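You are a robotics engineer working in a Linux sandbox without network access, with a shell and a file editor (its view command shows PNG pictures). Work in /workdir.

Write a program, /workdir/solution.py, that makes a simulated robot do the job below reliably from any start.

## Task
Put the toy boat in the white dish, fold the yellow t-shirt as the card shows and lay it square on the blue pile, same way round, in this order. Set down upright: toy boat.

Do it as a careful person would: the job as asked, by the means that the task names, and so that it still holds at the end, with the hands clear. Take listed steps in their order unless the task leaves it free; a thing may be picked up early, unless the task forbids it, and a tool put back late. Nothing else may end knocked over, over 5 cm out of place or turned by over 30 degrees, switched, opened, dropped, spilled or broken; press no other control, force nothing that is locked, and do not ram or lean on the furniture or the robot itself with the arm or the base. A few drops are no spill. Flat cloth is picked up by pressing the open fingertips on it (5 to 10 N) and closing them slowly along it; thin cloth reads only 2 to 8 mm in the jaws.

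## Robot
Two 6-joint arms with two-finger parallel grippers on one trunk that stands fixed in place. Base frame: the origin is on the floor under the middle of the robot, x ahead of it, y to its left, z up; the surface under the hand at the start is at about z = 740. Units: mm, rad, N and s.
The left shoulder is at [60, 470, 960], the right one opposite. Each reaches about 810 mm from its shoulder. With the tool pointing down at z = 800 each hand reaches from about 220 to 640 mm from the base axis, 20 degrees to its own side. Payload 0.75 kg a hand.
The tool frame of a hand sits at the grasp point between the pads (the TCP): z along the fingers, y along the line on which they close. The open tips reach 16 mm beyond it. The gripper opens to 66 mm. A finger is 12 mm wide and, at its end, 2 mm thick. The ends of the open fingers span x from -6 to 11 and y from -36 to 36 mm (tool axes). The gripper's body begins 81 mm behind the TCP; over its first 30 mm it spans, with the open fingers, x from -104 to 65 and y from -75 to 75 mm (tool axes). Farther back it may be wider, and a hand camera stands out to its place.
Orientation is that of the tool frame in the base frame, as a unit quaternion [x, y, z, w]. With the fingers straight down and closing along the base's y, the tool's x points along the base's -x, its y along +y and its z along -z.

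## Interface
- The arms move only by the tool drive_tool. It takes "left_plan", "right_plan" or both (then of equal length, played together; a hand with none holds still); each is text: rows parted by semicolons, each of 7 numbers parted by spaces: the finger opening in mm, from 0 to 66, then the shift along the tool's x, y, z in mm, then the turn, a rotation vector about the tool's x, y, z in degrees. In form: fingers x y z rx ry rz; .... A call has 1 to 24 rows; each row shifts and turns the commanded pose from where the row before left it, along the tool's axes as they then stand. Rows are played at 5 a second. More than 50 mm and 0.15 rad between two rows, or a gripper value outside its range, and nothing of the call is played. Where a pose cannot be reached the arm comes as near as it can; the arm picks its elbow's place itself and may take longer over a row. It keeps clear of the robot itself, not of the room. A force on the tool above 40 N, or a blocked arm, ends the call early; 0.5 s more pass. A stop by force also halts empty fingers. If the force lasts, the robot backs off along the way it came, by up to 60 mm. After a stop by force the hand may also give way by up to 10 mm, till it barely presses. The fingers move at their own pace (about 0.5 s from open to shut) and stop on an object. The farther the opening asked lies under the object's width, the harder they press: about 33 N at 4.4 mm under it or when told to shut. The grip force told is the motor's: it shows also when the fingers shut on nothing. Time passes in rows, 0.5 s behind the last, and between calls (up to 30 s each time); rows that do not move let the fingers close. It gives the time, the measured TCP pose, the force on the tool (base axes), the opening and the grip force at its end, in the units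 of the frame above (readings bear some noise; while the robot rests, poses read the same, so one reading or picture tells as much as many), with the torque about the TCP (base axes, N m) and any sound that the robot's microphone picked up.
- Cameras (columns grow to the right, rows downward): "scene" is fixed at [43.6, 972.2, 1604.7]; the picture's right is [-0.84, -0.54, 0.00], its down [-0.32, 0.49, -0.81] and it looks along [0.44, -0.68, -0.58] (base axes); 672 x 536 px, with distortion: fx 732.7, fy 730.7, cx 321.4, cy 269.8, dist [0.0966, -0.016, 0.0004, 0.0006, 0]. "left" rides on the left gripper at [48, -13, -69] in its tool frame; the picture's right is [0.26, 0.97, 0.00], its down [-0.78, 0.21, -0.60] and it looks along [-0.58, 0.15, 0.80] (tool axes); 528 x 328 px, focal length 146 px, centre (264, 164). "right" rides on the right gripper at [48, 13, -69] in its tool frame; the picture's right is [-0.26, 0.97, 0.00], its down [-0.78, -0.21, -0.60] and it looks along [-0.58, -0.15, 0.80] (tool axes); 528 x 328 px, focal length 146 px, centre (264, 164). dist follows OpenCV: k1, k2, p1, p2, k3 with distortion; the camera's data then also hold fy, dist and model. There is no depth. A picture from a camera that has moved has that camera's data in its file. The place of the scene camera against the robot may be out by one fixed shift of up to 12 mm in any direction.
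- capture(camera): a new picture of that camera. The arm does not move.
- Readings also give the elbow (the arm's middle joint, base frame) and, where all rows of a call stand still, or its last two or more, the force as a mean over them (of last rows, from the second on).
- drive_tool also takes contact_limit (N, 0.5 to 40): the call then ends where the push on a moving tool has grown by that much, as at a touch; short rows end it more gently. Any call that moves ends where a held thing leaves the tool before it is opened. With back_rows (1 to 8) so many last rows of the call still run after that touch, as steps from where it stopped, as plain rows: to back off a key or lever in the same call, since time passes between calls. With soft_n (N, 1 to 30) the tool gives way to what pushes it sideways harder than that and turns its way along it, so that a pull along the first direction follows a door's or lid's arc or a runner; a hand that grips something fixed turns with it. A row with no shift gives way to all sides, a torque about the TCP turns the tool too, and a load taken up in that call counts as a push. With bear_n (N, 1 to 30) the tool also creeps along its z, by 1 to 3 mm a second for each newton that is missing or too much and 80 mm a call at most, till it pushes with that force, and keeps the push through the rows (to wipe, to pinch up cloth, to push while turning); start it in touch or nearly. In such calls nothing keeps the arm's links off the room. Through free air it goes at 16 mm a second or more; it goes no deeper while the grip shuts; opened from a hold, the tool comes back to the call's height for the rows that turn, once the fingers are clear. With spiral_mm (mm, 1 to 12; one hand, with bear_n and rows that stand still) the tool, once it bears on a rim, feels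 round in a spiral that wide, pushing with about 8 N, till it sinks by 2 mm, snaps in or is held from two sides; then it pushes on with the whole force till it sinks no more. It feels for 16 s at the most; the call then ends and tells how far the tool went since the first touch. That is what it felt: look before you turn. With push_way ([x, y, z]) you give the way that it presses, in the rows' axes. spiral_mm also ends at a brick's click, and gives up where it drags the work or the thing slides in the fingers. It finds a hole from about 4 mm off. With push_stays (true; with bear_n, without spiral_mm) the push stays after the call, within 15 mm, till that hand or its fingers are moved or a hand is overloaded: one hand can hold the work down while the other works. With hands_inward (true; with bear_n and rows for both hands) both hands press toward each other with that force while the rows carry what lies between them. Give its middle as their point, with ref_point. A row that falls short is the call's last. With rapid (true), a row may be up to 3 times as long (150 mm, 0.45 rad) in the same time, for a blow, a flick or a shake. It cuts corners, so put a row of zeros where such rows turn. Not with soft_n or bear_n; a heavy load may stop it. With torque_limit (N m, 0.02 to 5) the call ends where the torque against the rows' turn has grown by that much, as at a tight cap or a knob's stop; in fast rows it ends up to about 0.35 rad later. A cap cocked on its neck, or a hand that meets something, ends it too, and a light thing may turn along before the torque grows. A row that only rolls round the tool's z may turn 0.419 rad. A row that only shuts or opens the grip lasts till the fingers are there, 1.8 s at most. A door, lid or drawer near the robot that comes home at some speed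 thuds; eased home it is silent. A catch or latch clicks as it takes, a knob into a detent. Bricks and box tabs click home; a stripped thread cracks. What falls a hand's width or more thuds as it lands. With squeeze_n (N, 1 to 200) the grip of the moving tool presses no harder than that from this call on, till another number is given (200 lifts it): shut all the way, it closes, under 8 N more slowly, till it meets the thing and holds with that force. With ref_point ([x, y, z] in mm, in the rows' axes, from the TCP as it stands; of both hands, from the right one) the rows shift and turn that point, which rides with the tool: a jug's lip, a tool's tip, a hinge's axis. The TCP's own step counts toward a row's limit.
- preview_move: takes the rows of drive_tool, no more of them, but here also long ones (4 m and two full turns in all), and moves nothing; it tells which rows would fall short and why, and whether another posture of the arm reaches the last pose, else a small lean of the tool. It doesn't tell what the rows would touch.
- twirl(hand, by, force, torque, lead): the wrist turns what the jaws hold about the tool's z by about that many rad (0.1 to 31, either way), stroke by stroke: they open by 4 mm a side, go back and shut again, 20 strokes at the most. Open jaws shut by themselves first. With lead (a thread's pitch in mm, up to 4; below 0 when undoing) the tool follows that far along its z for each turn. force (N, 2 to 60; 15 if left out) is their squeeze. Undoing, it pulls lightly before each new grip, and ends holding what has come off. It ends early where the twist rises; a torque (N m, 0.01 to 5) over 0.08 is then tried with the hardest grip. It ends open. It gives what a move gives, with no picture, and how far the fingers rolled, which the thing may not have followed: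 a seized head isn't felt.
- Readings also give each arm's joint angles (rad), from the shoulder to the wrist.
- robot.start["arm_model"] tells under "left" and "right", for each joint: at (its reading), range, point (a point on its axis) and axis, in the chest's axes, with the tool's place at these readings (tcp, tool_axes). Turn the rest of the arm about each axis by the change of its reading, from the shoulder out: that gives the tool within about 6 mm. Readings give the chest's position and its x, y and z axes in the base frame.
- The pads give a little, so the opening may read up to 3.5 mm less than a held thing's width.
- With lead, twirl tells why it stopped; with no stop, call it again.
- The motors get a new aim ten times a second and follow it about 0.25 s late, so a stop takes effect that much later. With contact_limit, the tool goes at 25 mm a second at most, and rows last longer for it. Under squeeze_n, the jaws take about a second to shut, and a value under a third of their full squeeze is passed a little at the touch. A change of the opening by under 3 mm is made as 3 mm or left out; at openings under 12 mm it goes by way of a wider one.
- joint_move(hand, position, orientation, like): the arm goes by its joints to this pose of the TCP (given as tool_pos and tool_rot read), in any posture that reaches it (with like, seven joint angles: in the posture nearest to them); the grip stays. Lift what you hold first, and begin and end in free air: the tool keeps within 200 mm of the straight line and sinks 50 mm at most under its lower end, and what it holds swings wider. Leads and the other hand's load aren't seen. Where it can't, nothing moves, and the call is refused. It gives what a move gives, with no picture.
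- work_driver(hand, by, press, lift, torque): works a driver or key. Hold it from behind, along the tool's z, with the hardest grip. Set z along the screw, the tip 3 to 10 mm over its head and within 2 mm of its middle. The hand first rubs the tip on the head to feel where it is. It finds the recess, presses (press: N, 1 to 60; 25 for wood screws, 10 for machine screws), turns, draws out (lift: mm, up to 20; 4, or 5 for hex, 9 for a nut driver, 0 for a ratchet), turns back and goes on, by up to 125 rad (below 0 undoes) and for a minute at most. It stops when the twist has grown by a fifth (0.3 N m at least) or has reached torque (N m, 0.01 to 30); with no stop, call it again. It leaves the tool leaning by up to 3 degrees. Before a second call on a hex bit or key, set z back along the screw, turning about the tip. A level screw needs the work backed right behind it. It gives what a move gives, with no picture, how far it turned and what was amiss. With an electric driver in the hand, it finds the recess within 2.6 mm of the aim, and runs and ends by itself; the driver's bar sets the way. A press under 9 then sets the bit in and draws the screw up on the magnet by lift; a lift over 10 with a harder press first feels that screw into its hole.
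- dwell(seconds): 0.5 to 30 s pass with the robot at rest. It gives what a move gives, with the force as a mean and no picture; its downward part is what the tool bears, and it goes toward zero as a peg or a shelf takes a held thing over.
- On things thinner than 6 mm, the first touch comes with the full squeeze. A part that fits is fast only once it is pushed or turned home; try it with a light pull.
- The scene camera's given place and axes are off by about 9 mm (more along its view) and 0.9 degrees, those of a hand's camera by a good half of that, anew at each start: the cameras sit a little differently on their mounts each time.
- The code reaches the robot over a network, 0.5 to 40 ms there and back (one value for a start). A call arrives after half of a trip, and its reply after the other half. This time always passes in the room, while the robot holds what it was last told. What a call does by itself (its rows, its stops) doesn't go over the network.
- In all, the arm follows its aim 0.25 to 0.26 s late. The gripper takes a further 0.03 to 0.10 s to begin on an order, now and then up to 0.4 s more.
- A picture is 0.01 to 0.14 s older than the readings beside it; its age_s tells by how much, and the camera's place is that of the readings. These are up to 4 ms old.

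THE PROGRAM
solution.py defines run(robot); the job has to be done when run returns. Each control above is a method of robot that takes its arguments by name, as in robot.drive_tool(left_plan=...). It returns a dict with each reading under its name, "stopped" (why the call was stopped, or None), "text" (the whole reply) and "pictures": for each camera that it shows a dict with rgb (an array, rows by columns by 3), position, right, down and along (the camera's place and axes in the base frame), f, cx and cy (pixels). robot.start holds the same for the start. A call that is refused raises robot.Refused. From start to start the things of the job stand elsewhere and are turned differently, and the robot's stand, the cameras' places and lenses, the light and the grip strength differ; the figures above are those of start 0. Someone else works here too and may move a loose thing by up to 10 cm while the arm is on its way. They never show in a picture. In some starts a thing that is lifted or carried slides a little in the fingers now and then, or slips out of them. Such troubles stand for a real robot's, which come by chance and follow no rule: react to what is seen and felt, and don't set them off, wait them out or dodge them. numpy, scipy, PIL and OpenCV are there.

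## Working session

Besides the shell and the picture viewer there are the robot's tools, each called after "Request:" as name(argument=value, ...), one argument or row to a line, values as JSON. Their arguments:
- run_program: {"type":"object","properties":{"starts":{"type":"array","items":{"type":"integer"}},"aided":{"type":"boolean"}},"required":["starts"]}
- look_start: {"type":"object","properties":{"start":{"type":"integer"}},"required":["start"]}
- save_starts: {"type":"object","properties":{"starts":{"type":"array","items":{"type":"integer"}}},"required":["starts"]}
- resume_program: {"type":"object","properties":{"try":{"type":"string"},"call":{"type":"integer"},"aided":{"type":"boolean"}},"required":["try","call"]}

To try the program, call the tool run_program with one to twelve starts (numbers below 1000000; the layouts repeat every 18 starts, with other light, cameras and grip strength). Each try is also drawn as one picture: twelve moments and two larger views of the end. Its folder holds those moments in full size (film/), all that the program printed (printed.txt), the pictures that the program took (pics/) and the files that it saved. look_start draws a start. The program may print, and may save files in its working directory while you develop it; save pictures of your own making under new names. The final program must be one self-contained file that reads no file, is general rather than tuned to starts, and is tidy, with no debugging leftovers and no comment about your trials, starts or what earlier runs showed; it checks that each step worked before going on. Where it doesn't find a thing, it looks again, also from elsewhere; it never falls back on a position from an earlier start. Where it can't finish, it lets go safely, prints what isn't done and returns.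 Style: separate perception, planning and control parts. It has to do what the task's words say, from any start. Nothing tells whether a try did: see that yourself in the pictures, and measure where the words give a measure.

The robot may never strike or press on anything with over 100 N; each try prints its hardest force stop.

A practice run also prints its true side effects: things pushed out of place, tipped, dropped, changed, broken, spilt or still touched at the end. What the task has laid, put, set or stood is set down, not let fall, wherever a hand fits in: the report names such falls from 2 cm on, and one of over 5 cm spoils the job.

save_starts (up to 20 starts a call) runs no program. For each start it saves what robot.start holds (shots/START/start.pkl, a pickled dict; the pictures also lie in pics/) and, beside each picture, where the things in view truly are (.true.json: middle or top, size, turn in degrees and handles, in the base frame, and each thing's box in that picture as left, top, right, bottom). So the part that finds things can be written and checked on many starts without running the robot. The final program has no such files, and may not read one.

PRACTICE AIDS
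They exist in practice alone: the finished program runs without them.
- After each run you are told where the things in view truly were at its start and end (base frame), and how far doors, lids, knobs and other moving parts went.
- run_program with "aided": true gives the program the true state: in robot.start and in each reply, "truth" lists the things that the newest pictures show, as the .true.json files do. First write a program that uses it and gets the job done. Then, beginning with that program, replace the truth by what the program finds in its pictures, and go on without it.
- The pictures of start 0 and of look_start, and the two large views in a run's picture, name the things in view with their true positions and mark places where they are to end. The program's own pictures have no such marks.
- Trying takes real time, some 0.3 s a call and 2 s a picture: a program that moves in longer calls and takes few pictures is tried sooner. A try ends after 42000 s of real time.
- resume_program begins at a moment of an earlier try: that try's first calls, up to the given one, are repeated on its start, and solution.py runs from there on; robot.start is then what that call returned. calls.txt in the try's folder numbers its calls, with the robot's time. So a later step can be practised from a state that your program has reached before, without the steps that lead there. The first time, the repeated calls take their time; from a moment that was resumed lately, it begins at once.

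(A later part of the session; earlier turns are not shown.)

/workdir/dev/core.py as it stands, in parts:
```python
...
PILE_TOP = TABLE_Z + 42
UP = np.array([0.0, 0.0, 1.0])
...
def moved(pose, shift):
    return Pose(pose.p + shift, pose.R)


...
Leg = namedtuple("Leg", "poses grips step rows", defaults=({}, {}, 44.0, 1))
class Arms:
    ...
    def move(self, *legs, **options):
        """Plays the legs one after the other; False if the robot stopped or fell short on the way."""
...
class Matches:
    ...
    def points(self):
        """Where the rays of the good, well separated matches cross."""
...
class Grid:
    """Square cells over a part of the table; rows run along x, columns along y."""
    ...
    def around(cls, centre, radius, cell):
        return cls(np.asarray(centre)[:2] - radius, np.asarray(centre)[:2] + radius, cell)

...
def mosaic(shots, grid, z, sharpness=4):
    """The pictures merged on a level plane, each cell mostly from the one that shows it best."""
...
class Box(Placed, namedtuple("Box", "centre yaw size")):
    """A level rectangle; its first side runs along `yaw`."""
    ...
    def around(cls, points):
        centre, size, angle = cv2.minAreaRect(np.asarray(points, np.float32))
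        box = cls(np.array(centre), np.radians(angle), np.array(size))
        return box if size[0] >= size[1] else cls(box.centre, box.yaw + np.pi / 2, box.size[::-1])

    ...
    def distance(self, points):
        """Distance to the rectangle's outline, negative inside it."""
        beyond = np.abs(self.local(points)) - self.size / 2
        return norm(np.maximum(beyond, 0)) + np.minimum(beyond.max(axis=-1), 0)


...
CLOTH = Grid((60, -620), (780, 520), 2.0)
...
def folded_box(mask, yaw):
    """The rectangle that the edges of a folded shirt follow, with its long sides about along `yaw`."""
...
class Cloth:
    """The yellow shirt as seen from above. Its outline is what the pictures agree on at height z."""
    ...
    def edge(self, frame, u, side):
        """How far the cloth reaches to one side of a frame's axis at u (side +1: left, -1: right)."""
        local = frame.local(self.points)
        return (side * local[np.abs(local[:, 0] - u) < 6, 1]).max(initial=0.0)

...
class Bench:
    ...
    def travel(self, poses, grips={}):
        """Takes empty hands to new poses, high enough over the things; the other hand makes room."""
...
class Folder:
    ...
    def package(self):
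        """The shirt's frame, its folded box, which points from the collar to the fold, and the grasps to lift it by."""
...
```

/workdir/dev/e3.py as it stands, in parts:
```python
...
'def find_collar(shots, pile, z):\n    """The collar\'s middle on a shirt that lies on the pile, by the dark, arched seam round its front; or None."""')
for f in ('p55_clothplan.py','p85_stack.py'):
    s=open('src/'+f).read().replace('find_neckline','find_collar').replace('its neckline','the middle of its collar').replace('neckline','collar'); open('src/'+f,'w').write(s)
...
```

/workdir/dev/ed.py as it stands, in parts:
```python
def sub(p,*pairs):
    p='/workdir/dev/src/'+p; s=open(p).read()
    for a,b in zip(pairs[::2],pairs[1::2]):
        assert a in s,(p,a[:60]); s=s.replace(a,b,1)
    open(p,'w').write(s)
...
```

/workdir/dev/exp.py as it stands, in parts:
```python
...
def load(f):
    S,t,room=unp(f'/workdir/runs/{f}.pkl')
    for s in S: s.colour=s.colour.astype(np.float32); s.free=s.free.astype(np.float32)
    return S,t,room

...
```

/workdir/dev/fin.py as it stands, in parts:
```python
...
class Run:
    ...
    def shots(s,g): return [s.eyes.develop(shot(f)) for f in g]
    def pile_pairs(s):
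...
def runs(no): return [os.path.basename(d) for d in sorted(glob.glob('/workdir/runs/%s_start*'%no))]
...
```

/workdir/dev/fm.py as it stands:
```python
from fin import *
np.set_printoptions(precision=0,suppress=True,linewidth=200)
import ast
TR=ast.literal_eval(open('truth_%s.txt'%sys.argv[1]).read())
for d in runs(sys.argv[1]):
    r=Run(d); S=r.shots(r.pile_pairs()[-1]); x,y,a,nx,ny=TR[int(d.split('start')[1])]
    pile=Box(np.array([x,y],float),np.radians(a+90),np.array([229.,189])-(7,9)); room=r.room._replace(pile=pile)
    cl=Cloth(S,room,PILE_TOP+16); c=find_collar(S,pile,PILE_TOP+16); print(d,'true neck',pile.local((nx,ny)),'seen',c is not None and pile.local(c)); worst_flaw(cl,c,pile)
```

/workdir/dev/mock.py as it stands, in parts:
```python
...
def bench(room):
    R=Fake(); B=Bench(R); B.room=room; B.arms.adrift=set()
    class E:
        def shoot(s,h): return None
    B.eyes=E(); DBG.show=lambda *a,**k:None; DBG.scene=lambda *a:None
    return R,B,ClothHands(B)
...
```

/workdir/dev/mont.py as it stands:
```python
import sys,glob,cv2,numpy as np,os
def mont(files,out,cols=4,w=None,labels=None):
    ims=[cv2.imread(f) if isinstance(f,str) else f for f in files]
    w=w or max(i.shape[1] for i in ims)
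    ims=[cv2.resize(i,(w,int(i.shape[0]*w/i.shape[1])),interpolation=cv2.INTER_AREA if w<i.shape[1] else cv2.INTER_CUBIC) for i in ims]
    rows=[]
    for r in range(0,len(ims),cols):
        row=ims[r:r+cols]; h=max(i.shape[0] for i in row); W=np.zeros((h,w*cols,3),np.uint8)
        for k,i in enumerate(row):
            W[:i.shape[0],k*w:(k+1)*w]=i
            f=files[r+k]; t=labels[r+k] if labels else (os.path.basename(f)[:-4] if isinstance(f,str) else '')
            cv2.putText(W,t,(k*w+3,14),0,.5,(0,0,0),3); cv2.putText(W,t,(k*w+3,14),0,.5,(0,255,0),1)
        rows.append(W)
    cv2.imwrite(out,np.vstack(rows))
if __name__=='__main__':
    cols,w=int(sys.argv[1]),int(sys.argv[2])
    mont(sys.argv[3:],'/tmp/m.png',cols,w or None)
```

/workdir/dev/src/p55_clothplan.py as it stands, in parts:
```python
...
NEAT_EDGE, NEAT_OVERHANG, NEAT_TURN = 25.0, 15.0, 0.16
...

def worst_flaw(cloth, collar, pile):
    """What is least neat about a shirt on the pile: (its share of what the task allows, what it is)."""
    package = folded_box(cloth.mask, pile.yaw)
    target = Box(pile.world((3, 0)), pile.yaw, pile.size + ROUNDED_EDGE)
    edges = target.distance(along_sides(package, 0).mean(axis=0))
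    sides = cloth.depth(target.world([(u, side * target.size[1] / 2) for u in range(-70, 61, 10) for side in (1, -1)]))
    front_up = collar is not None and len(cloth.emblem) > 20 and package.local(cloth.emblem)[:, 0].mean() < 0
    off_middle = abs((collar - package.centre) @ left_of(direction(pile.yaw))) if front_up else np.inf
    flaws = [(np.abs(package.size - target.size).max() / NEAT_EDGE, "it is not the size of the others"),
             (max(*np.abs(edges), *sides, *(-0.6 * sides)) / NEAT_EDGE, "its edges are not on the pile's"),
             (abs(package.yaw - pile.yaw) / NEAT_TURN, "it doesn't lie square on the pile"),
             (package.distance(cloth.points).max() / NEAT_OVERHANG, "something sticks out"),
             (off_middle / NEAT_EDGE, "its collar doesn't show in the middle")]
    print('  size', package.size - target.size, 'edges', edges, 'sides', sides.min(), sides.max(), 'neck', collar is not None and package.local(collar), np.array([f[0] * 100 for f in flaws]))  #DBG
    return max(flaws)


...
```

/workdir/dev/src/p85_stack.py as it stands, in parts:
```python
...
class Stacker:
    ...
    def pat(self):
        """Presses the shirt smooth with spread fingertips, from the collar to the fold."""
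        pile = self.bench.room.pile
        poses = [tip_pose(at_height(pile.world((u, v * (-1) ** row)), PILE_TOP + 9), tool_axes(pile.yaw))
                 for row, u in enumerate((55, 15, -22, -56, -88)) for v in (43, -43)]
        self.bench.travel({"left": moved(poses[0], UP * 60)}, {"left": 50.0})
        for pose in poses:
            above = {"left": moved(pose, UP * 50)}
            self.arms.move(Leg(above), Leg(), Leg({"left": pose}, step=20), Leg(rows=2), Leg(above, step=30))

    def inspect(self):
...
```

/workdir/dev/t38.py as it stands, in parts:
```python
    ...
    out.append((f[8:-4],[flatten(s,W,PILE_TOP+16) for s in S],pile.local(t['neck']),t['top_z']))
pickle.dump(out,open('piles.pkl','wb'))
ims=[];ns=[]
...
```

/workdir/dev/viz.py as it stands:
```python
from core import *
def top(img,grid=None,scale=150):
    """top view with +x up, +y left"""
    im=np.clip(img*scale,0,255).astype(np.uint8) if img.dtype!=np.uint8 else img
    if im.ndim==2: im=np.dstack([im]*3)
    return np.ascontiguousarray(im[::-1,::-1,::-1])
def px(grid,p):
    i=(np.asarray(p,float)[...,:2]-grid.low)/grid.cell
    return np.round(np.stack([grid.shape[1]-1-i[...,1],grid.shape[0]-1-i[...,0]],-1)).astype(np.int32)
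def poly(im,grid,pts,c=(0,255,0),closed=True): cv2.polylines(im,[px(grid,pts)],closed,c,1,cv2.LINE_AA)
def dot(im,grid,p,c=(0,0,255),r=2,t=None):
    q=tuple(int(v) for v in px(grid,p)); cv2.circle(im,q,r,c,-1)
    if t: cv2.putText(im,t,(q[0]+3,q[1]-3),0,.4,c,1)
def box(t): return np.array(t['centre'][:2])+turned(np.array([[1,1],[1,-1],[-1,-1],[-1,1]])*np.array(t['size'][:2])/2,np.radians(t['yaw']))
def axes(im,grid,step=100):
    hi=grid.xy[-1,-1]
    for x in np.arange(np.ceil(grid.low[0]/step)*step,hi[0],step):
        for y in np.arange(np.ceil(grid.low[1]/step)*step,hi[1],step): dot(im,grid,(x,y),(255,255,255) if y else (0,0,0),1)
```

```bash
cd /workdir/dev && python3 fin.py end 037 && python3 fm.py 037 2>&1 | tail -30; ls st | wc -l; ls st | grep -c pile
```

```text
037_start144 true neck [99. 15.] seen [81. 17.]
  size [1. 6.] edges [  4. -19.   1.  19.] sides -12.276467 5.788689 neck [98.  7.] [24. 76. 58. 18. 63.]
037_start145 true neck [105.   1.] seen [90.  2.]
  size [ -6. -13.] edges [ -8. -16.  -5.   9.] sides -11.27222 -1.5310014 neck [99.  4.] [52. 62.  3. 16. 14.]
037_start146 true neck [119.  -8.] seen [108. -14.]
  size [-14.  12.] edges [  7.  -2.   5. -12.] sides -13.324682 9.818573 neck [100. -14.] [56. 48.  2. 39. 59.]
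037_start147 true neck [108. -12.] seen [81. -4.]
  size [  5. -17.] edges [-19. -14.   2.  19.] sides -24.279785 3.604787 neck [95.  5.] [69. 76.  9. 10. 24.]
037_start148 true neck [ 55. -37.] seen False
  size [ -3. -23.] edges [-43. -15.  17.   8.] sides -52.82951 20.385763 neck False [ 94. 171. 116.  65.  inf]
037_start149 true neck [111.   2.] seen [96. -3.]
  size [-3. -2.] edges [-9. -6.  7.  3.] sides -13.300391 11.809881 neck [97.  3.] [12. 47. 10. 31. 19.]
037_start150 true neck [99.  2.] seen [80. -4.]
  size [-9. -1.] edges [-4. -8.  4. -0.] sides -9.439833 6.234323 neck [81.  1.] [36. 34.  4. 25.  2.]
037_start151 true neck [91. 10.] seen [77. 13.]
  size [-10.   5.] edges [  8. -21.  -5.   9.] sides -25.822247 9.293109 neck [89. -6.] [39. 83. 85. 36. 25.]
037_start152 true neck [97.  5.] seen [75.  7.]
  size [-12.  17.] edges [ 12. -19.   4.   7.] sides -3.3509595 11.568323 neck [85. -2.] [66. 74. 34. 21. 13.]
037_start153 true neck [111. -22.] seen [ 79. -16.]
  size [-11.  -4.] edges [ -7. -14.   3.   3.] sides -14.08488 4.8924546 neck [85. -6.] [46. 58. 34. 22. 41.]
037_start154 true neck [96.  3.] seen [67. -4.]
  size [-12.  -5.] edges [ -0. -25.  -4.  13.] sides -10.61124 4.16636 neck [83. -9.] [ 49. 100.  23.  15.  23.]
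037_start155 true neck [103.   5.] seen [75.  6.]
  size [ -7. -16.] edges [ -8. -18.  -8.  11.] sides -14.134103 -6.442198 neck [87.  2.] [65. 73. 35. 21. 26.]
698
0
```

View /tmp/m.png

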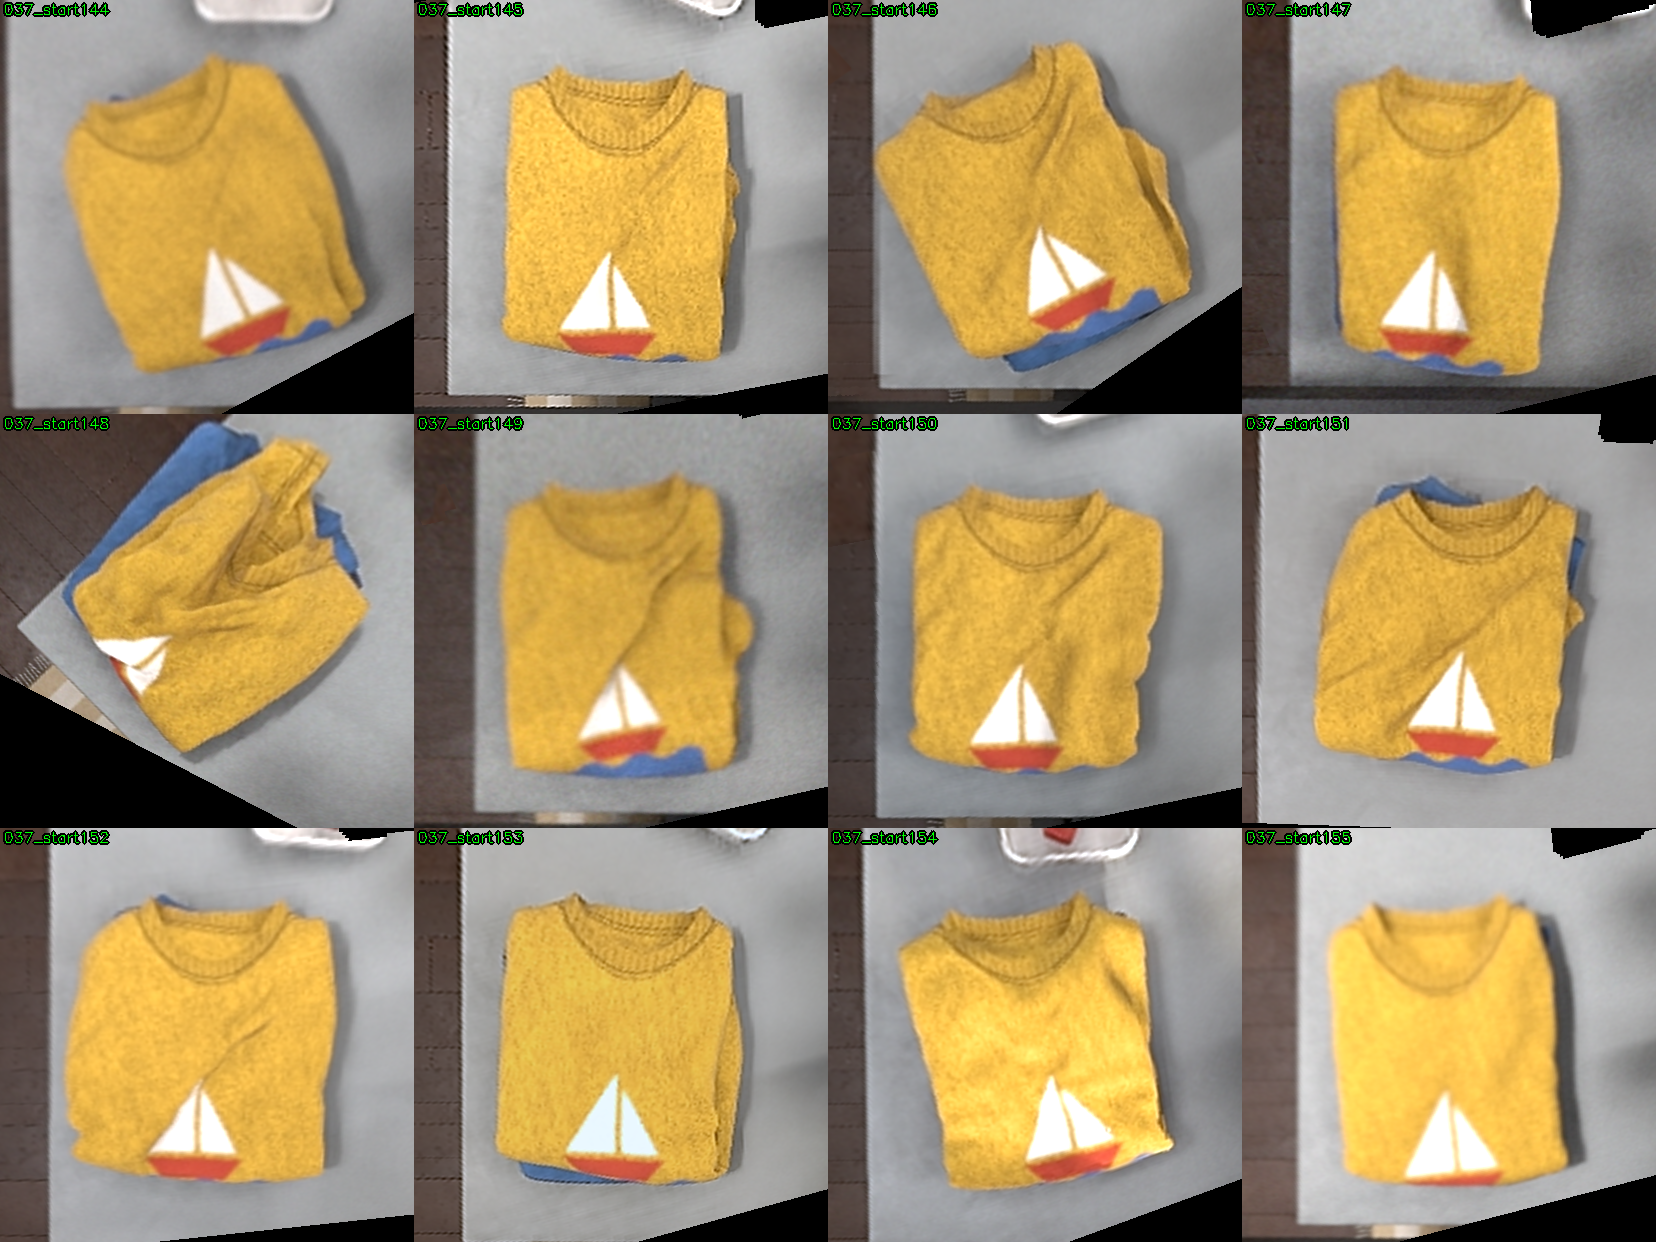

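```bash
cd /workdir/dev && ls ../runs/03[3-6]_*/s_*pile.pkl | wc -l; cat > t84.py <<'E'
from exp import *
import fin,glob,ast
out=[]
TR=ast.literal_eval(open('truth_037.txt').read())
for d in fin.runs('037'):
    r=fin.Run(d); S=r.shots(r.pile_pairs()[-1]); x,y,a,nx,ny=TR[int(d.split('start')[1])]
    pile=Box(np.array([x,y],float),np.radians(a+90),np.array([229.,189])-(7,9)); room=r.room._replace(pile=pile)
    cl=Cloth(S,room,PILE_TOP+16); G=Grid.around(cl.points.mean(0),165,1.2); out.append((d,cl.mask,pile,top(mosaic(S,G,798)[0],scale=170)))
for f in sorted(glob.glob('../runs/03[3-6]_*/s_*pile.pkl')):
    S,t,room=load(f[8:-4])
    try: cl=Cloth(S,room,PILE_TOP+16)
    except Mishap: continue
    G=Grid.around(cl.points.mean(0),165,1.2); out.append((f[8:-8].replace('_start','_').replace('/s_','.'),cl.mask,room.pile,top(mosaic(S,G,798)[0],scale=170)))
pickle.dump(out,open('piles.pkl','wb')); print(len(out))
E
python3 t84.py
```

```text
124
136
```

```bash
cd /workdir/dev && cat src/p40_see.py | sed -n 1,119p; grep -n "class Frame" -A40 src/p45_find.py | head -70; cat mont.py
```

```text
# ======================================================================================
# Perception: views from above
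# ======================================================================================

def clear_of_fingers(shots):
    """The part of a hand camera's picture that its open fingers leave free."""
    stack = np.array([cv2.blur(shot.rgb, (3, 3)) for shot in shots]).astype(int)
    level = stack.max(axis=3)
    black = (level < 90) & (level - stack.min(axis=3) < 12 + level // 8)
    fingers = (black.mean(axis=0) > 0.7).astype(np.uint8)
    fingers[:70] = 0
    fingers = cv2.dilate(cv2.morphologyEx(fingers, cv2.MORPH_OPEN, np.ones((3, 3))), np.ones((11, 11)))
    return np.cumsum(fingers, axis=0) == 0


class Grid:
    """Square cells over a part of the table; rows run along x, columns along y."""

    def __init__(self, low, high, cell):
        self.low, self.cell = np.array(low, float), cell
        self.shape = tuple(np.ceil((np.array(high) - self.low) / cell).astype(int) + 1)
        self.xy = self.low + np.moveaxis(np.indices(self.shape), 0, -1) * cell

    @classmethod
    def around(cls, centre, radius, cell):
        return cls(np.asarray(centre)[:2] - radius, np.asarray(centre)[:2] + radius, cell)

    def sample(self, values, points, outside=0.0):
        index = (np.asarray(points, float)[..., :2] - self.low) / self.cell
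        flat = ndimage.map_coordinates(np.asarray(values, np.float32), index.reshape(-1, 2).T, order=1, cval=outside)
        return flat.reshape(index.shape[:-1])

    def fill(self, polygon):
        mask = np.zeros(self.shape, np.uint8)
        corners = np.round((np.asarray(polygon)[:, 1::-1] - self.low[::-1]) / self.cell * 16).astype(np.int32)
        return cv2.fillPoly(mask, [corners], 1, shift=4) > 0

    def depth(self, mask):
        """Distance to the mask's outline: positive inside it, negative outside."""
        inner, outer = (cv2.distanceTransform(m.astype(np.uint8), cv2.DIST_L2, 0) for m in (mask, ~mask))
        return np.clip((inner - outer + np.where(mask, -0.5, 0.5)) * self.cell, -2000, 2000)

    def disc(self, radius):
        size = 2 * int(round(radius / self.cell)) + 1
        return cv2.getStructuringElement(cv2.MORPH_ELLIPSE, (size, size))

    def opened(self, mask, radius):
        return cv2.morphologyEx(mask.astype(np.uint8), cv2.MORPH_OPEN, self.disc(radius)) > 0

    def closed(self, mask, radius):
        return cv2.morphologyEx(mask.astype(np.uint8), cv2.MORPH_CLOSE, self.disc(radius)) > 0

    def area(self, mask):
        return mask.sum() * self.cell ** 2


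def largest(mask):
    labels, count = ndimage.label(mask)
    return labels == 1 + np.bincount(labels.ravel())[1:].argmax() if count else mask


def flatten(shot, grid, z):
    """A picture laid onto the level plane at z, and how well it shows each cell (0: not at all)."""
    points = at_height(grid.xy, z)
    pixels = shot.project(points).astype(np.float32)
    picture = cv2.remap(shot.colour, pixels, None, cv2.INTER_CUBIC)
    seen = cv2.remap(shot.free, pixels, None, cv2.INTER_LINEAR)
    sight = shot.position - points
    steepness = np.maximum(sight[..., 2], 0) / norm(sight)
    return picture, (seen * steepness ** 4 * (300 / norm(sight)) ** 2).astype(np.float32)


def mosaic(shots, grid, z, sharpness=4):
    """The pictures merged on a level plane, each cell mostly from the one that shows it best."""
    total, weights = np.zeros(grid.shape + (3,)), np.zeros(grid.shape)
    for shot in shots:
        picture, quality = flatten(shot, grid, z)
        weight = quality.astype(float) ** sharpness
        total += picture * weight[..., None]
        weights += weight
    return (total / np.maximum(weights, 1e-300)[..., None]).astype(np.float32), weights ** (1 / sharpness)


def table_colour(rgb, free):
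    """The commonest bright and nearly neutral colour in a picture."""
    pixels = rgb[free].astype(float)[::7] + 1
    top = pixels.max(axis=1)
    pale = pixels[(top > 60) & (top - pixels.min(axis=1) < 0.3 * top)]
    return np.median(pale, axis=0) if len(pale) > 300 else None


class Eyes:
    """Takes calibrated pictures whose colours are scaled so that the table is near (1, 1, 1)."""

    def __init__(self, arms, shots, errors):
        self.arms, self.errors = arms, errors
        self.free, self.tint = {}, {}
        for hand in HANDS:
            own = [shot for shot in shots if shot.hand == hand]
            clear = clear_of_fingers(own)
            inside = cv2.distanceTransform(np.pad(clear, 1).astype(np.uint8), cv2.DIST_L2, 3)[1:-1, 1:-1]
            self.free[hand] = np.clip((inside - 2) / 14, 0, 1)
            colours = [table_colour(shot.rgb, clear) for shot in own]
            self.tint[hand] = np.median([c for c in colours if c is not None], axis=0)
        for shot in shots:
            self.develop(shot)

    def develop(self, shot):
        shot.colour = (shot.rgb / self.tint[shot.hand]).astype(np.float32)
        level = shot.colour.max(axis=2)
        black = (level < 0.42) & (level - shot.colour.min(axis=2) < 0.06 + 0.15 * level)
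        black = cv2.dilate(cv2.morphologyEx(black.astype(np.uint8), cv2.MORPH_OPEN, np.ones((5, 5))), np.ones((5, 5)))
        shot.free = self.free[shot.hand] * np.where(black, 0.05, 1).astype(np.float32)
        return shot.place(self.errors[shot.hand])

    def shoot(self, hand):
        return self.develop(self.arms.capture(hand))


15:class Frame(Placed, namedtuple("Frame", "centre yaw")):
16-    """Level axes."""
17-
18-
19-class Box(Placed, namedtuple("Box", "centre yaw size")):
20-    """A level rectangle; its first side runs along `yaw`."""
21-
22-    @classmethod
23-    def around(cls, points):
24-        centre, size, angle = cv2.minAreaRect(np.asarray(points, np.float32))
25-        box = cls(np.array(centre), np.radians(angle), np.array(size))
26-        return box if size[0] >= size[1] else cls(box.centre, box.yaw + np.pi / 2, box.size[::-1])
27-
28-    def reversed(self):
29-        return self._replace(yaw=wrap(self.yaw + np.pi))
30-
31-    def corners(self, margin=0.0):
32-        return self.world(np.array([[1, 1], [1, -1], [-1, -1], [-1, 1]]) * (self.size / 2 + margin))
33-
34-    def distance(self, points):
35-        """Distance to the rectangle's outline, negative inside it."""
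36-        beyond = np.abs(self.local(points)) - self.size / 2
37-        return norm(np.maximum(beyond, 0)) + np.minimum(beyond.max(axis=-1), 0)
38-
39-
40-class UprightBoat(Box):
41-    """The box of a boat whose deck and cabin show from above."""
42-
43-
44-def excess(picture, channel, over):
45-    """By which share of it one colour channel exceeds another."""
46-    return (picture[..., channel] - picture[..., over]) / (np.maximum(picture[..., channel], 0) + 0.05)
47-
48-
49-def is_red(picture):
50-    return excess(picture, 0, 1) > 0.45
51-
52-
53-def is_blue(picture):
54-    return excess(picture, 2, 0) > 0.3
55-
import sys,glob,cv2,numpy as np,os
def mont(files,out,cols=4,w=None,labels=None):
    ims=[cv2.imread(f) if isinstance(f,str) else f for f in files]
    w=w or max(i.shape[1] for i in ims)
    ims=[cv2.resize(i,(w,int(i.shape[0]*w/i.shape[1])),interpolation=cv2.INTER_AREA if w<i.shape[1] else cv2.INTER_CUBIC) for i in ims]
    rows=[]
    for r in range(0,len(ims),cols):
        row=ims[r:r+cols]; h=max(i.shape[0] for i in row); W=np.zeros((h,w*cols,3),np.uint8)
        for k,i in enumerate(row):
            W[:i.shape[0],k*w:(k+1)*w]=i
            f=files[r+k]; t=labels[r+k] if labels else (os.path.basename(f)[:-4] if isinstance(f,str) else '')
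            cv2.putText(W,t,(k*w+3,14),0,.5,(0,0,0),3); cv2.putText(W,t,(k*w+3,14),0,.5,(0,255,0),1)
        rows.append(W)
    cv2.imwrite(out,np.vstack(rows))
if __name__=='__main__':
    cols,w=int(sys.argv[1]),int(sys.argv[2])
    mont(sys.argv[3:],'/tmp/m.png',cols,w or None)
```

```bash
cd /workdir/dev && cat > t85.py <<'E'
from exp import *
from mont import mont
D=pickle.load(open('piles.pkl','rb')); rows=[]
def overhang(mask,package):
    local=package.local(CLOTH.xy[mask]); res=[]
    for side in (1,-1):
        us=np.linspace(-0.42,0.3,25)*package.size[0]
        e=np.array([(side*local[np.abs(local[:,0]-u)<4,1]).max(initial=0.) for u in us])
        res.append(e.max()-np.median(e))
    return res
for name,mask,pile,im in D:
    p=folded_box(mask,pile.yaw); o=overhang(mask,p); rows.append((max(o),name,o,p.distance(CLOTH.xy[mask]).max(),im))
for r in rows[:12]: print(r[1],np.array(r[2]),round(r[3]))
rows.sort(key=lambda r:-r[0]); print(np.array([r[0] for r in rows]))
mont([r[4] for r in rows[:35]],'/tmp/m.png',7,240,['%s %.0f/%.0f'%(r[1][-10:],*r[2]) for r in rows[:35]])
E
python3 t85.py
```

```text
037_start144 [2.7 3. ] 3
037_start145 [2.1 5.6] 2
037_start146 [ 1.6 12. ] 6
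037_start147 [5.6 5.2] 2
037_start148 [2.  2.7] 10
037_start149 [ 2.1 13.2] 5
037_start150 [6.  6.9] 4
037_start151 [3.5 7.3] 5
037_start152 [4.8 2.2] 3
037_start153 [2.1 3.1] 3
037_start154 [6.5 8.4] 2
037_start155 [1.3 2.5] 3
[15.6 15.1 13.5 13.4 13.2 13.2 12.4 12.3 12.2 12.  11.5 11.1 10.3 10.2 10.2  9.9  9.6  9.5  9.5  9.3  9.   9.   8.9  8.7  8.6  8.4  8.4  8.1  8.   7.9  7.7  7.5  7.5  7.3  7.2  7.2  7.   6.9  6.9  6.9  6.8  6.6  6.6
  6.5  6.5  6.4  6.1  6.1  6.   6.   5.9  5.9  5.7  5.7  5.6  5.6  5.6  5.5  5.5  5.4  5.3  5.1  5.1  5.1  5.1  5.1  5.   4.9  4.9  4.8  4.8  4.8  4.8  4.8  4.8  4.6  4.6  4.6  4.6  4.5  4.4  4.4  4.4  4.4  4.4  4.4
  4.3  4.3  4.3  4.2  4.2  4.2  4.1  4.1  4.   4.   4.   3.9  3.8  3.8  3.8  3.8  3.8  3.8  3.7  3.7  3.7  3.6  3.6  3.5  3.5  3.4  3.4  3.3  3.3  3.2  3.1  3.1  3.   3.   3.   3.   3.   2.7  2.5  2.5  2.4  2.3  2.1
  2.1  2.   1.9  1.9  1.5  1.3  1.1]
```

View /tmp/m.png

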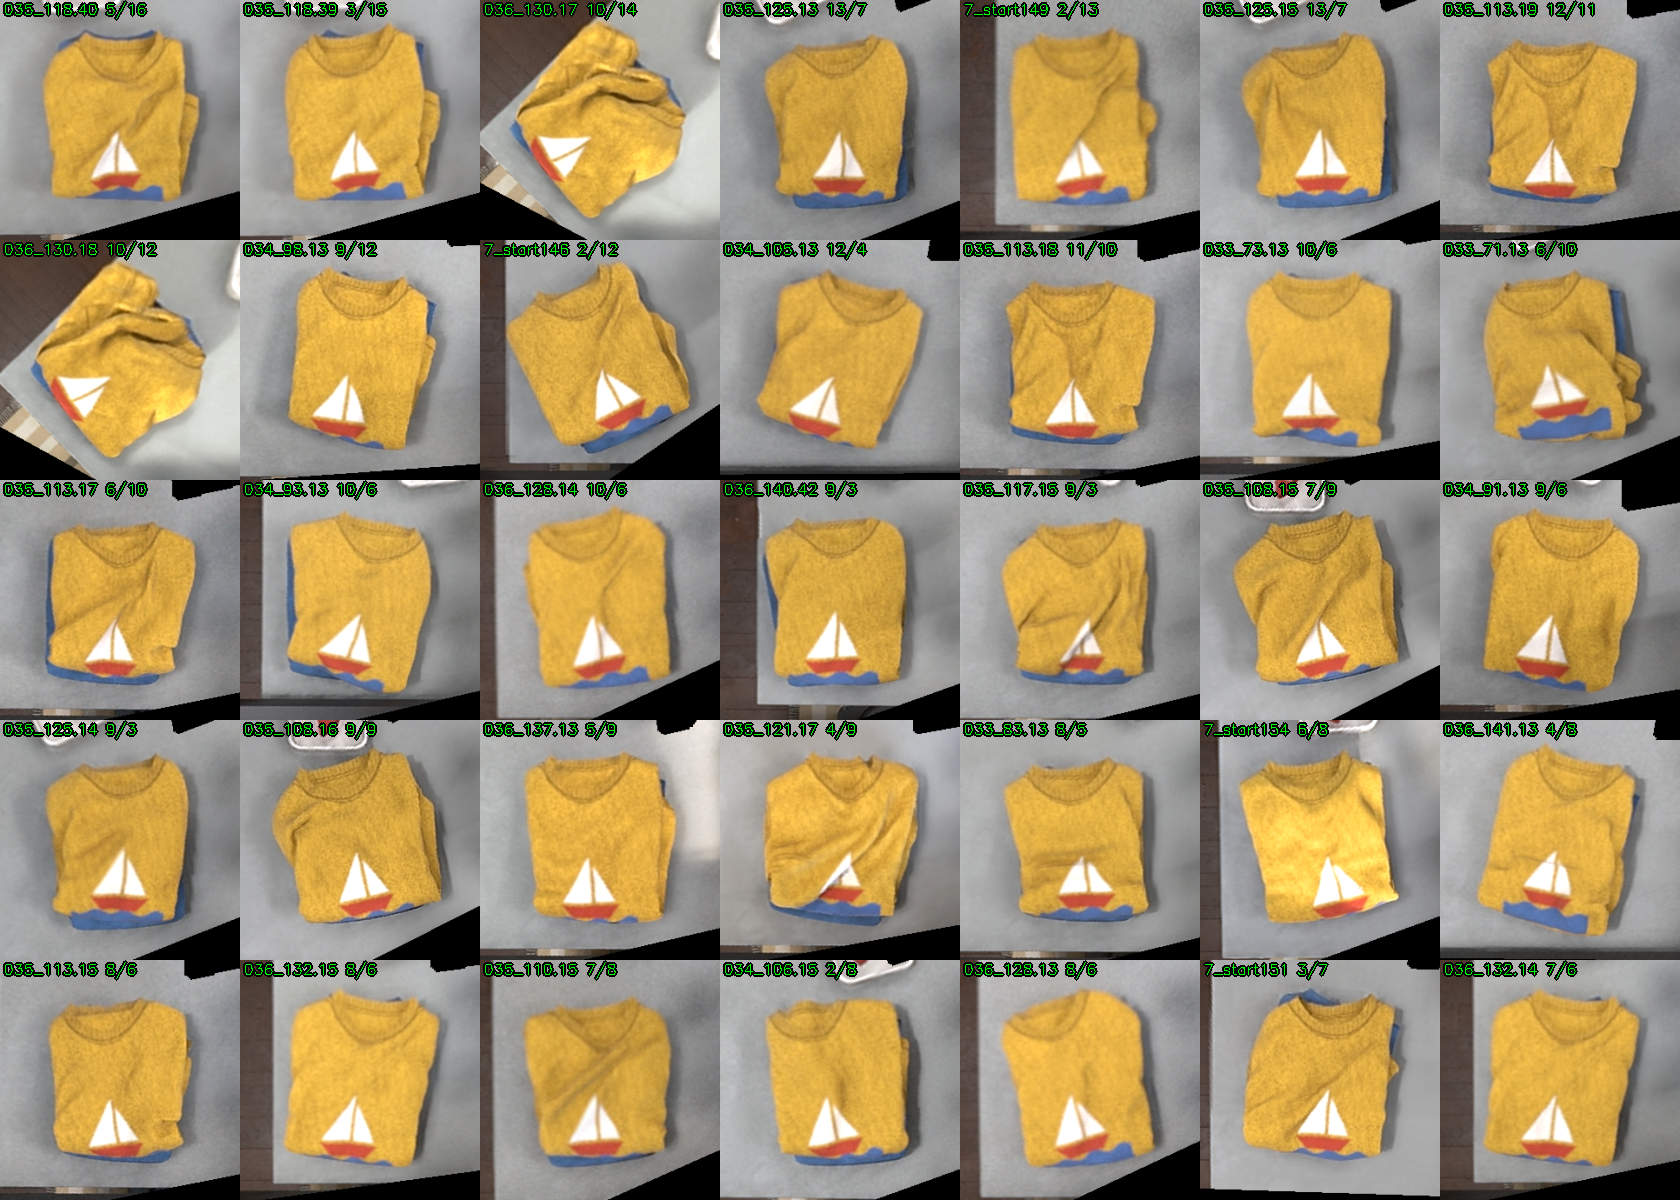

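```bash
cd /workdir/dev && PYTHONPATH=. python3 - <<'E'
from ed import *
sub('p55_clothplan.py','''def worst_flaw(cloth, collar, pile):''','''def overhang(cloth, package):
    """How far anything sticks out of a folded shirt's box, or over the line that most of a side follows."""
    sides = np.array([[cloth.edge(package, u, side) for u in np.linspace(-0.42, 0.3, 25) * package.size[0]] for side in (1, -1)])
    return max(package.distance(cloth.points).max(), *(sides.max(axis=1) - np.median(sides, axis=1)))


def worst_flaw(cloth, collar, pile):''',
'''(package.distance(cloth.points).max() / NEAT_OVERHANG, "something sticks out")''','''(overhang(cloth, package) / NEAT_OVERHANG, "something sticks out")''')
sub('p85_stack.py','''        """Presses the shirt smooth with spread fingertips, from the collar to the fold."""''','''        """Presses the shirt smooth with spread fingertips; between presses they rise high, as the stretched arm sags."""''',
'''        self.bench.travel({"left": moved(poses[0], UP * 60)}, {"left": 50.0})
        for pose in poses:
            above = {"left": moved(pose, UP * 50)}
            self.arms.move(Leg(above), Leg(), Leg({"left": pose}, step=20), Leg(rows=2), Leg(above, step=30))
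''','''        self.bench.travel({"left": moved(poses[0], UP * 85)}, {"left": 50.0})
        for pose in poses:
            above = {"left": moved(pose, UP * 85)}
            self.arms.move(Leg(above), Leg(), Leg({"left": pose}, step=22), Leg(rows=2), Leg(above, step=30))
''')
E
python3 build.py; cat t82.py; cat mock.py; time python3 t82.py 2>&1 | cut -c1-260 | tail -40
```

```text
from mock import *
rng=np.random.default_rng(int(sys.argv[1]) if len(sys.argv)>1 else 0)
for s,room in {n%18:r for n,r in sorted(pickle.load(open('rooms2.pkl','rb')).items())}.items():
    R,B,C=bench(room); o=io.StringIO(); err=''; t0=time.time(); DBG.variant=s%3; DBG.lift_first=s%2; DBG.R=R; R.truth={}
    low={}; mv=B.arms.move
    def mv2(*a,**k):
        n=len(R.trace); r=mv(*a,**k); st=[f.name for f in traceback.extract_stack()[1:-1]]; key='.'.join(st[-3:])
        for p in R.trace[n:]:
            for h in HANDS:
                if headroom(p[h],B.room)<9 and 'push' not in key: low[key+h[0]]=min(low.get(key+h[0],99),round(headroom(p[h],B.room)))
        return r
    B.arms.move=mv2; ps=C._press_and_shut
    def p2(poses,op,firm,sp):
        ps(poses,op,firm,sp)
        for h in poses:
            if not firm and rng.random()<0.5: B.arms.opening[h]=0.5
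    C._press_and_shut=p2
    with contextlib.redirect_stdout(o):
        try:
            S=Spreader(B,C); f=S.flat
            hf=Frame(np.array([720.,-150])+rng.normal(0,15,2),np.pi+rng.normal(0,0.2))
            S.lay_flat(plan_hem_grasps(fake(hf.world(SHIRT_FOOTPRINT)),room,hf,True)) if takeable(room,plan_hem_grasps(fake(hf.world(SHIRT_FOOTPRINT)),room,hf,True)) else print('nolay again')
            f=Frame(f.centre+rng.normal(0,8,2)+(14,-15),f.yaw+rng.normal(0.04,0.03))
            F=Folder(B,C,f)
            def look(outline):
                F.view(90); F.view(340)
                F.cloth=fake(F.frame.world(SHIRT_FOOTPRINT if outline is not STRIP_OUTLINE else [(0,93),(430,73),(430,-70),(0,-93),(100,-115),(150,-93)][:4]))
            F.look=look; F.sides(); F.trim(); F.hem(); f=F.frame
            box=Box(f.world((112,0)),f.yaw,V(222,182)); c=fake(box.corners()); c.shots=[]; C0=core.Cloth; core.Cloth=lambda *a: c
            pk=F.package(); core.Cloth=C0
            K=Stacker(B,C); K.find_pile=lambda covered=0: K.view(B.room.pile); K.turn_over(*pk); K.view(B.room.pile); R.no=s; DBG.close=(np.pi,np.pi/2)[s%2]; DBG.wide=26; DBG.neaten=lambda *a:0; DBG.ahead=0.3; it=iter([25,-25,0,0,0]); K.inspect=lambda: (K.view(B.room.pile),(fake(B.room.pile.world([(112,50),(85,93),(-110,93),(-110,-93),(85,-93),(112,-50)])),B.room.pile.world((95,next(it)))))[1]; core.worst_flaw=lambda *a:(1,''); K.neaten()
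            d=B.room.pile.local(K.home.centre)[1] if K.home else 0
            p=B.room.pile; core.yellow_mask=lambda *a,it=iter([CLOTH.fill(p.corners())]): next(it,np.zeros(CLOTH.shape,bool))
            pp=K.push_pile; ds=[]; K.push_pile=lambda pl:(pp(pl),ds.append(round(K.home.local(pl.centre)[1]))); K.clear(); K.return_pile(); B.withdraw()
            err=' off %.0f %s q5 %.2f'%(d,ds,max(abs(inverse(h,p[h])[5]) for p in R.trace for h in HANDS))+''.join(l for l in o.getvalue().splitlines() if 'again' in l)
        except Exception as e: err=' '.join(l.split(', in ')[-1] for l in traceback.format_exc().splitlines() if ', in ' in l)+repr(e)+o.getvalue()[-200:]
    print(s,f.centre,round(np.degrees(f.yaw)),'t %.0f held %.0f near %.0f'%(R.t,R.held,min([hand_gap(*p.values()) for p in R.trace]+[999])),err,low)
from exp import *
import io,contextlib,core
class Fake:
    """A robot that follows its commands exactly; records the closest approach of the two grippers."""
    class Refused(Exception): pass
    def __init__(s):
        s.P={h:parked(h) for h in HANDS}; s.o={h:66. for h in HANDS}; s.t=0.; s.held=0.; s.start=s.last=s.reply(); s.near=1e9; s.lean=0; s.trace=[]
    def reply(s):
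        r={'time_s':s.t,'stopped':None,'text':''}
        for h in HANDS: r.update({h+'_tool_pos':s.P[h].p,h+'_tool_rot':Rotation.from_matrix(s.P[h].R).as_quat(),h+'_opening':max(s.o[h],3.),h+'_wrist_force':[0,0,0],h+'_grasp_force':0})
        s.last=r; return r
    def drive_tool(s,**kw):
        rows={h:[np.array(r.split(),float) for r in kw[h+'_plan'].split(';')] for h in HANDS if h+'_plan' in kw}
        n=len(list(rows.values())[0]); k=3 if kw.get('rapid') else 1; t=s.t
        for i in range(n):
            for h in rows:
                r=rows[h][i]; assert norm(r[1:4])<=50*k and np.radians(norm(r[4:]))<=0.15*k,(r,kw.keys())
                s.P[h]=Pose(s.P[h].p+s.P[h].R@r[1:4],s.P[h].R@from_rotvec(np.radians(r[4:]))); s.o[h]=r[0]
            b={h:[s.P[h].p+s.P[h].R@np.array(c) for c in itertools.product((-90,0,65),(-70,0,70),(-85,-130))] for h in HANDS}
            s.near=min(s.near,norm(np.array(b['left'])[:,None]-np.array(b['right'])).min()); s.trace.append(dict(s.P))
        s.t+=n*0.2+0.5
        if min(s.o.values())<1: s.held+=s.t-t
        return s.reply()
    def joint_move(s,hand,position,orientation):
        s.P[hand]=Pose(np.array(position),Rotation.from_quat(orientation).as_matrix()); s.t+=0.8; return s.reply()
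def bench(room):
    R=Fake(); B=Bench(R); B.room=room; B.arms.adrift=set()
    class E:
        def shoot(s,h): return None
    B.eyes=E(); DBG.show=lambda *a,**k:None; DBG.scene=lambda *a:None
    return R,B,ClothHands(B)
def fake(poly):
    c=Cloth.__new__(Cloth); c.mask=CLOTH.fill(np.asarray(poly,float)); c.points=CLOTH.xy[c.mask]; c.depth_map=CLOTH.depth(c.mask); return c
rooms=unp('/workdir/dev/rooms.pkl'); DBG.variant=0
DBG.hands=lambda *a:None; DBG.lift_first=0
0 [ 224.6 -220.2] 32 t 380 held 119 near 15  off 130 [-172, 0] q5 2.70 {}
1 [ 228.5 -224.7] 29 t 373 held 112 near 14  off 42 [-92, 0] q5 3.11 {}
2 [ 232.5 -232.8] 31 t 393 held 115 near 14  off 22 [-64, 0] q5 2.43 {'pinch.p2._press_and_shutl': 3}
3 [ 223.3 -269.7] 33 t 365 held 130 near 7  off 0 [-50, 0] q5 3.11Trying again: a move would make the hands meet {'pinch.p2._press_and_shutl': 8}
4 [ 195.8 -249.4] 26 t 327 held 115 near 15  off 0 [] q5 2.49 {'lay_flat.carryr': -122, 'lay_flat.releaser': -139, 'view.look.travelr': -38, 'sides.turn_in.carryl': -4, 'sides.turn_in.releasel': -4, 'pinch.p2._press_and_shutr': 5}
5 [ 230.7 -223. ] 30 t 393 held 130 near 14  off 70 [-120, 0] q5 2.27 {}
6 [ 233.5 -237.3] 31 t 401 held 134 near 9  off 0 [-26, 0] q5 2.29 {'pinch.p2._press_and_shutl': -9, 'hem.carryl': 5}
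7 [ 228.9 -227.7] 30 t 366 held 110 near 14  off 110 [-160, 0] q5 2.51 {}
8 [ 229.1 -234.1] 29 t 369 held 101 near 14  off 170 [-216, 0] q5 2.36 {}
9 [ 231.4 -235.2] 34 t 392 held 137 near 14  off 90 [-136, 0] q5 2.45 {}
10 [ 224.9 -223. ] 28 t 374 held 120 near 15  off 94 [-136, 0] q5 2.35 {}
11 [ 233.9 -243.5] 34 t 376 held 112 near 15  off 78 [-124, 0] q5 2.26 {}
12 [ 222.4 -230.7] 32 t 365 held 112 near 15  off 0 [-46, 0] q5 2.32 {}
13 [ 232.4 -226.4] 30 t 383 held 122 near 15  off 38 [-84, 0] q5 2.33 {'pinch.p2._press_and_shutl': 3, 'turn_in.pinch.releasel': 8, 'p2._press_and_shut.travell': 8, '_press_and_shut.travel._hopl': 8}
15 [ 231. -231.] 31 t 382 held 135 near 15  off 74 [-124, 0] q5 2.34 {}
16 [ 208.4 -206.8] 28 t 387 held 106 near 14  off 82 [-124, 0] q5 2.34 {'pinch.p2._press_and_shutl': 3, 'pinch.p2._press_and_shutr': 8}
17 [ 229.5 -231. ] 32 t 374 held 118 near 14  off 122 [-164, 0] q5 2.24 {}
14 [ 251.4 -340.7] 30 t 44 held 15 near 15 <module> sides turn_in pinch release mv2 move _interpolate _feasibleOutOfReach('a move would make the hands meet')0, array([253.4, -99.1, 740. ]), array([0. , 0. , 3.4]), 15, 14) ('left', 3.0, 0, array([530.5,  -7.5, 
HANDS MEET {'right': array([253.4, -99. , 813.4])}
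 {}
real	1m55.944s
user	1m55.652s
sys	0m0.155s
```

```bash
cd /workdir/dev && sed -e 's/^    R,B,C=bench(room);/    if len(sys.argv)>2 and str(s) not in sys.argv[2:]: continue\n    R,B,C=bench(room);/' -e "s/+o.getvalue()\[-200:\]/+o.getvalue()[-700:]+str([(h,tip_of(p),p.R[:,2],yaw_of(p.R),inverse(h,p)) for h,p in B.arms.goal.items()])+str(hand_gap(*B.arms.goal.values()))/" t82.py > t86.py; for k in 0 1 2 3 4 5 6 7; do python3 t86.py $k 14 3 | cut -c1-700; done
```

```text
3 [ 223.  -257.7] 34 t 376 held 126 near 10  off 0 [-50, 0] q5 3.11Trying again: a move would make the hands meet {'pinch.p2._press_and_shutl': 8}
14 [ 228.5 -236.7] 31 t 349 held 121 near 18  off 0 [] q5 2.33 {'lay_flat.carryl': 6, 'lay_flat.releasel': 6, 'pinch.p2._press_and_shutl': 0, 'pinch.p2._press_and_shutr': 0, 'hem.pinch.releasel': 7, 'pinch._pinch_poses.carryr': 0, '_press_and_shut.travel._hopr': 0, 'hem.carryr': 5}
3 [ 221.2 -256.8] 33 t 381 held 118 near 10  off 0 [-50, 0] q5 2.68Trying again: a move would make the hands meet {'pinch.p2._press_and_shutl': 8}
14 [ 242. -330.] 28 t 0 held 0 near 999 <module> takeableTypeError("'NoneType' object is not subscriptable")best_frame [ 242. -330.] 28.0 13.80661985769751
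best_frame [ 248. -324.] 31.0 18.8571979743081
best_frame [ 254. -312.] 34.0 20.802752103145707
best_frame [ 650. -110.] 20.0 35.37937107787728
[('left', array([330., 370., 984.]), array([ 0.,  0., -1.]), np.float64(-0.26179938779914946), array([ 0.4, -0.2,  2. , -0. ,  1.3,  0.1])), ('right', array([ 330., -370.,  984.]), array([ 0.,  0., -1.]), np.float64(0.26179938779914946), array([ 0.4, -0.2,  2. ,  0. ,  1.3,  0.1]))]200.0 {}
3 [ 221.9 -257.8] 34 t 373 held 122 near 17  off 0 [-50, 0] q5 2.68 {'lay_flat.carryr': -11, 'lay_flat.releaser': -11, 'pinch.p2._press_and_shutl': 8}
14 [ 233.7 -238.8] 32 t 326 held 115 near 14  off 0 [] q5 2.58 {'lay_flat.carryl': 9, 'lay_flat.releasel': 9, 'sides.turn_in.carryl': 6, 'sides.turn_in.releasel': 6, 'pinch.p2._press_and_shutl': 0, 'pinch.p2._press_and_shutr': 8, 'hem.pinch.releasel': 7}
3 [ 223.  -265.7] 34 t 381 held 137 near 11  off 0 [-50, 0] q5 2.65 {'pinch.p2._press_and_shutl': 3}
14 [ 225.4 -232.9] 29 t 328 held 110 near 15  off 0 [] q5 2.32 {'pinch.p2._press_and_shutl': 3, 'hem.carryr': 6}
3 [ 225.9 -259. ] 35 t 352 held 116 near 16  off 0 [-50, 0] q5 2.59 {'pinch.p2._press_and_shutl': 8}
14 [ 242. -330.] 28 t 0 held 0 near 999 <module> takeableTypeError("'NoneType' object is not subscriptable")best_frame [ 242. -330.] 28.0 13.80661985769751
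best_frame [ 248. -324.] 31.0 18.8571979743081
best_frame [ 254. -312.] 34.0 20.802752103145707
best_frame [ 650. -110.] 20.0 35.37937107787728
[('left', array([330., 370., 984.]), array([ 0.,  0., -1.]), np.float64(-0.26179938779914946), array([ 0.4, -0.2,  2. , -0. ,  1.3,  0.1])), ('right', array([ 330., -370.,  984.]), array([ 0.,  0., -1.]), np.float64(0.26179938779914946), array([ 0.4, -0.2,  2. ,  0. ,  1.3,  0.1]))]200.0 {}
3 [ 218.7 -258.6] 33 t 379 held 127 near 15  off 0 [-50, 0] q5 3.11Trying again: a move would make the hands meet {'pinch.p2._press_and_shutl': 8}
14 [ 229.6 -237.3] 30 t 368 held 133 near 16  off 0 [] q5 2.76 {'pinch.p2._press_and_shutl': 0, 'pinch.p2._press_and_shutr': 3, 'hem.pinch.releasel': 7}
3 [ 216.7 -249.1] 33 t 379 held 125 near 14  off 0 [-50, 0] q5 2.47Trying again: a move would make the hands meet {'lay_flat.carryr': -10, 'lay_flat.releaser': -10, 'pinch.p2._press_and_shutl': 8}
14 [ 232.2 -244.5] 32 t 341 held 112 near 16  off 0 [] q5 2.72 {'pinch.p2._press_and_shutl': -11, 'pinch.p2._press_and_shutr': 3}
3 [ 218.3 -251.3] 33 t 377 held 111 near 14  off 0 [-50, 0] q5 3.11Trying again: a move would make the hands meet {'lay_flat.carryr': -14, 'lay_flat.releaser': -14, 'pinch.p2._press_and_shutl': 3}
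14 [ 229.  -239.5] 30 t 353 held 115 near 16  off 0 [] q5 2.27 {'pinch.p2._press_and_shutl': -1, 'turn_in.pinch.releasel': 5, 'pinch.p2._press_and_shutr': 3, 'hem.pinch.releasel': 7, 'pinch._pinch_poses.carryr': 5, '_press_and_shut.travel._hopr': 5, 'hem.carryr': 9}
```

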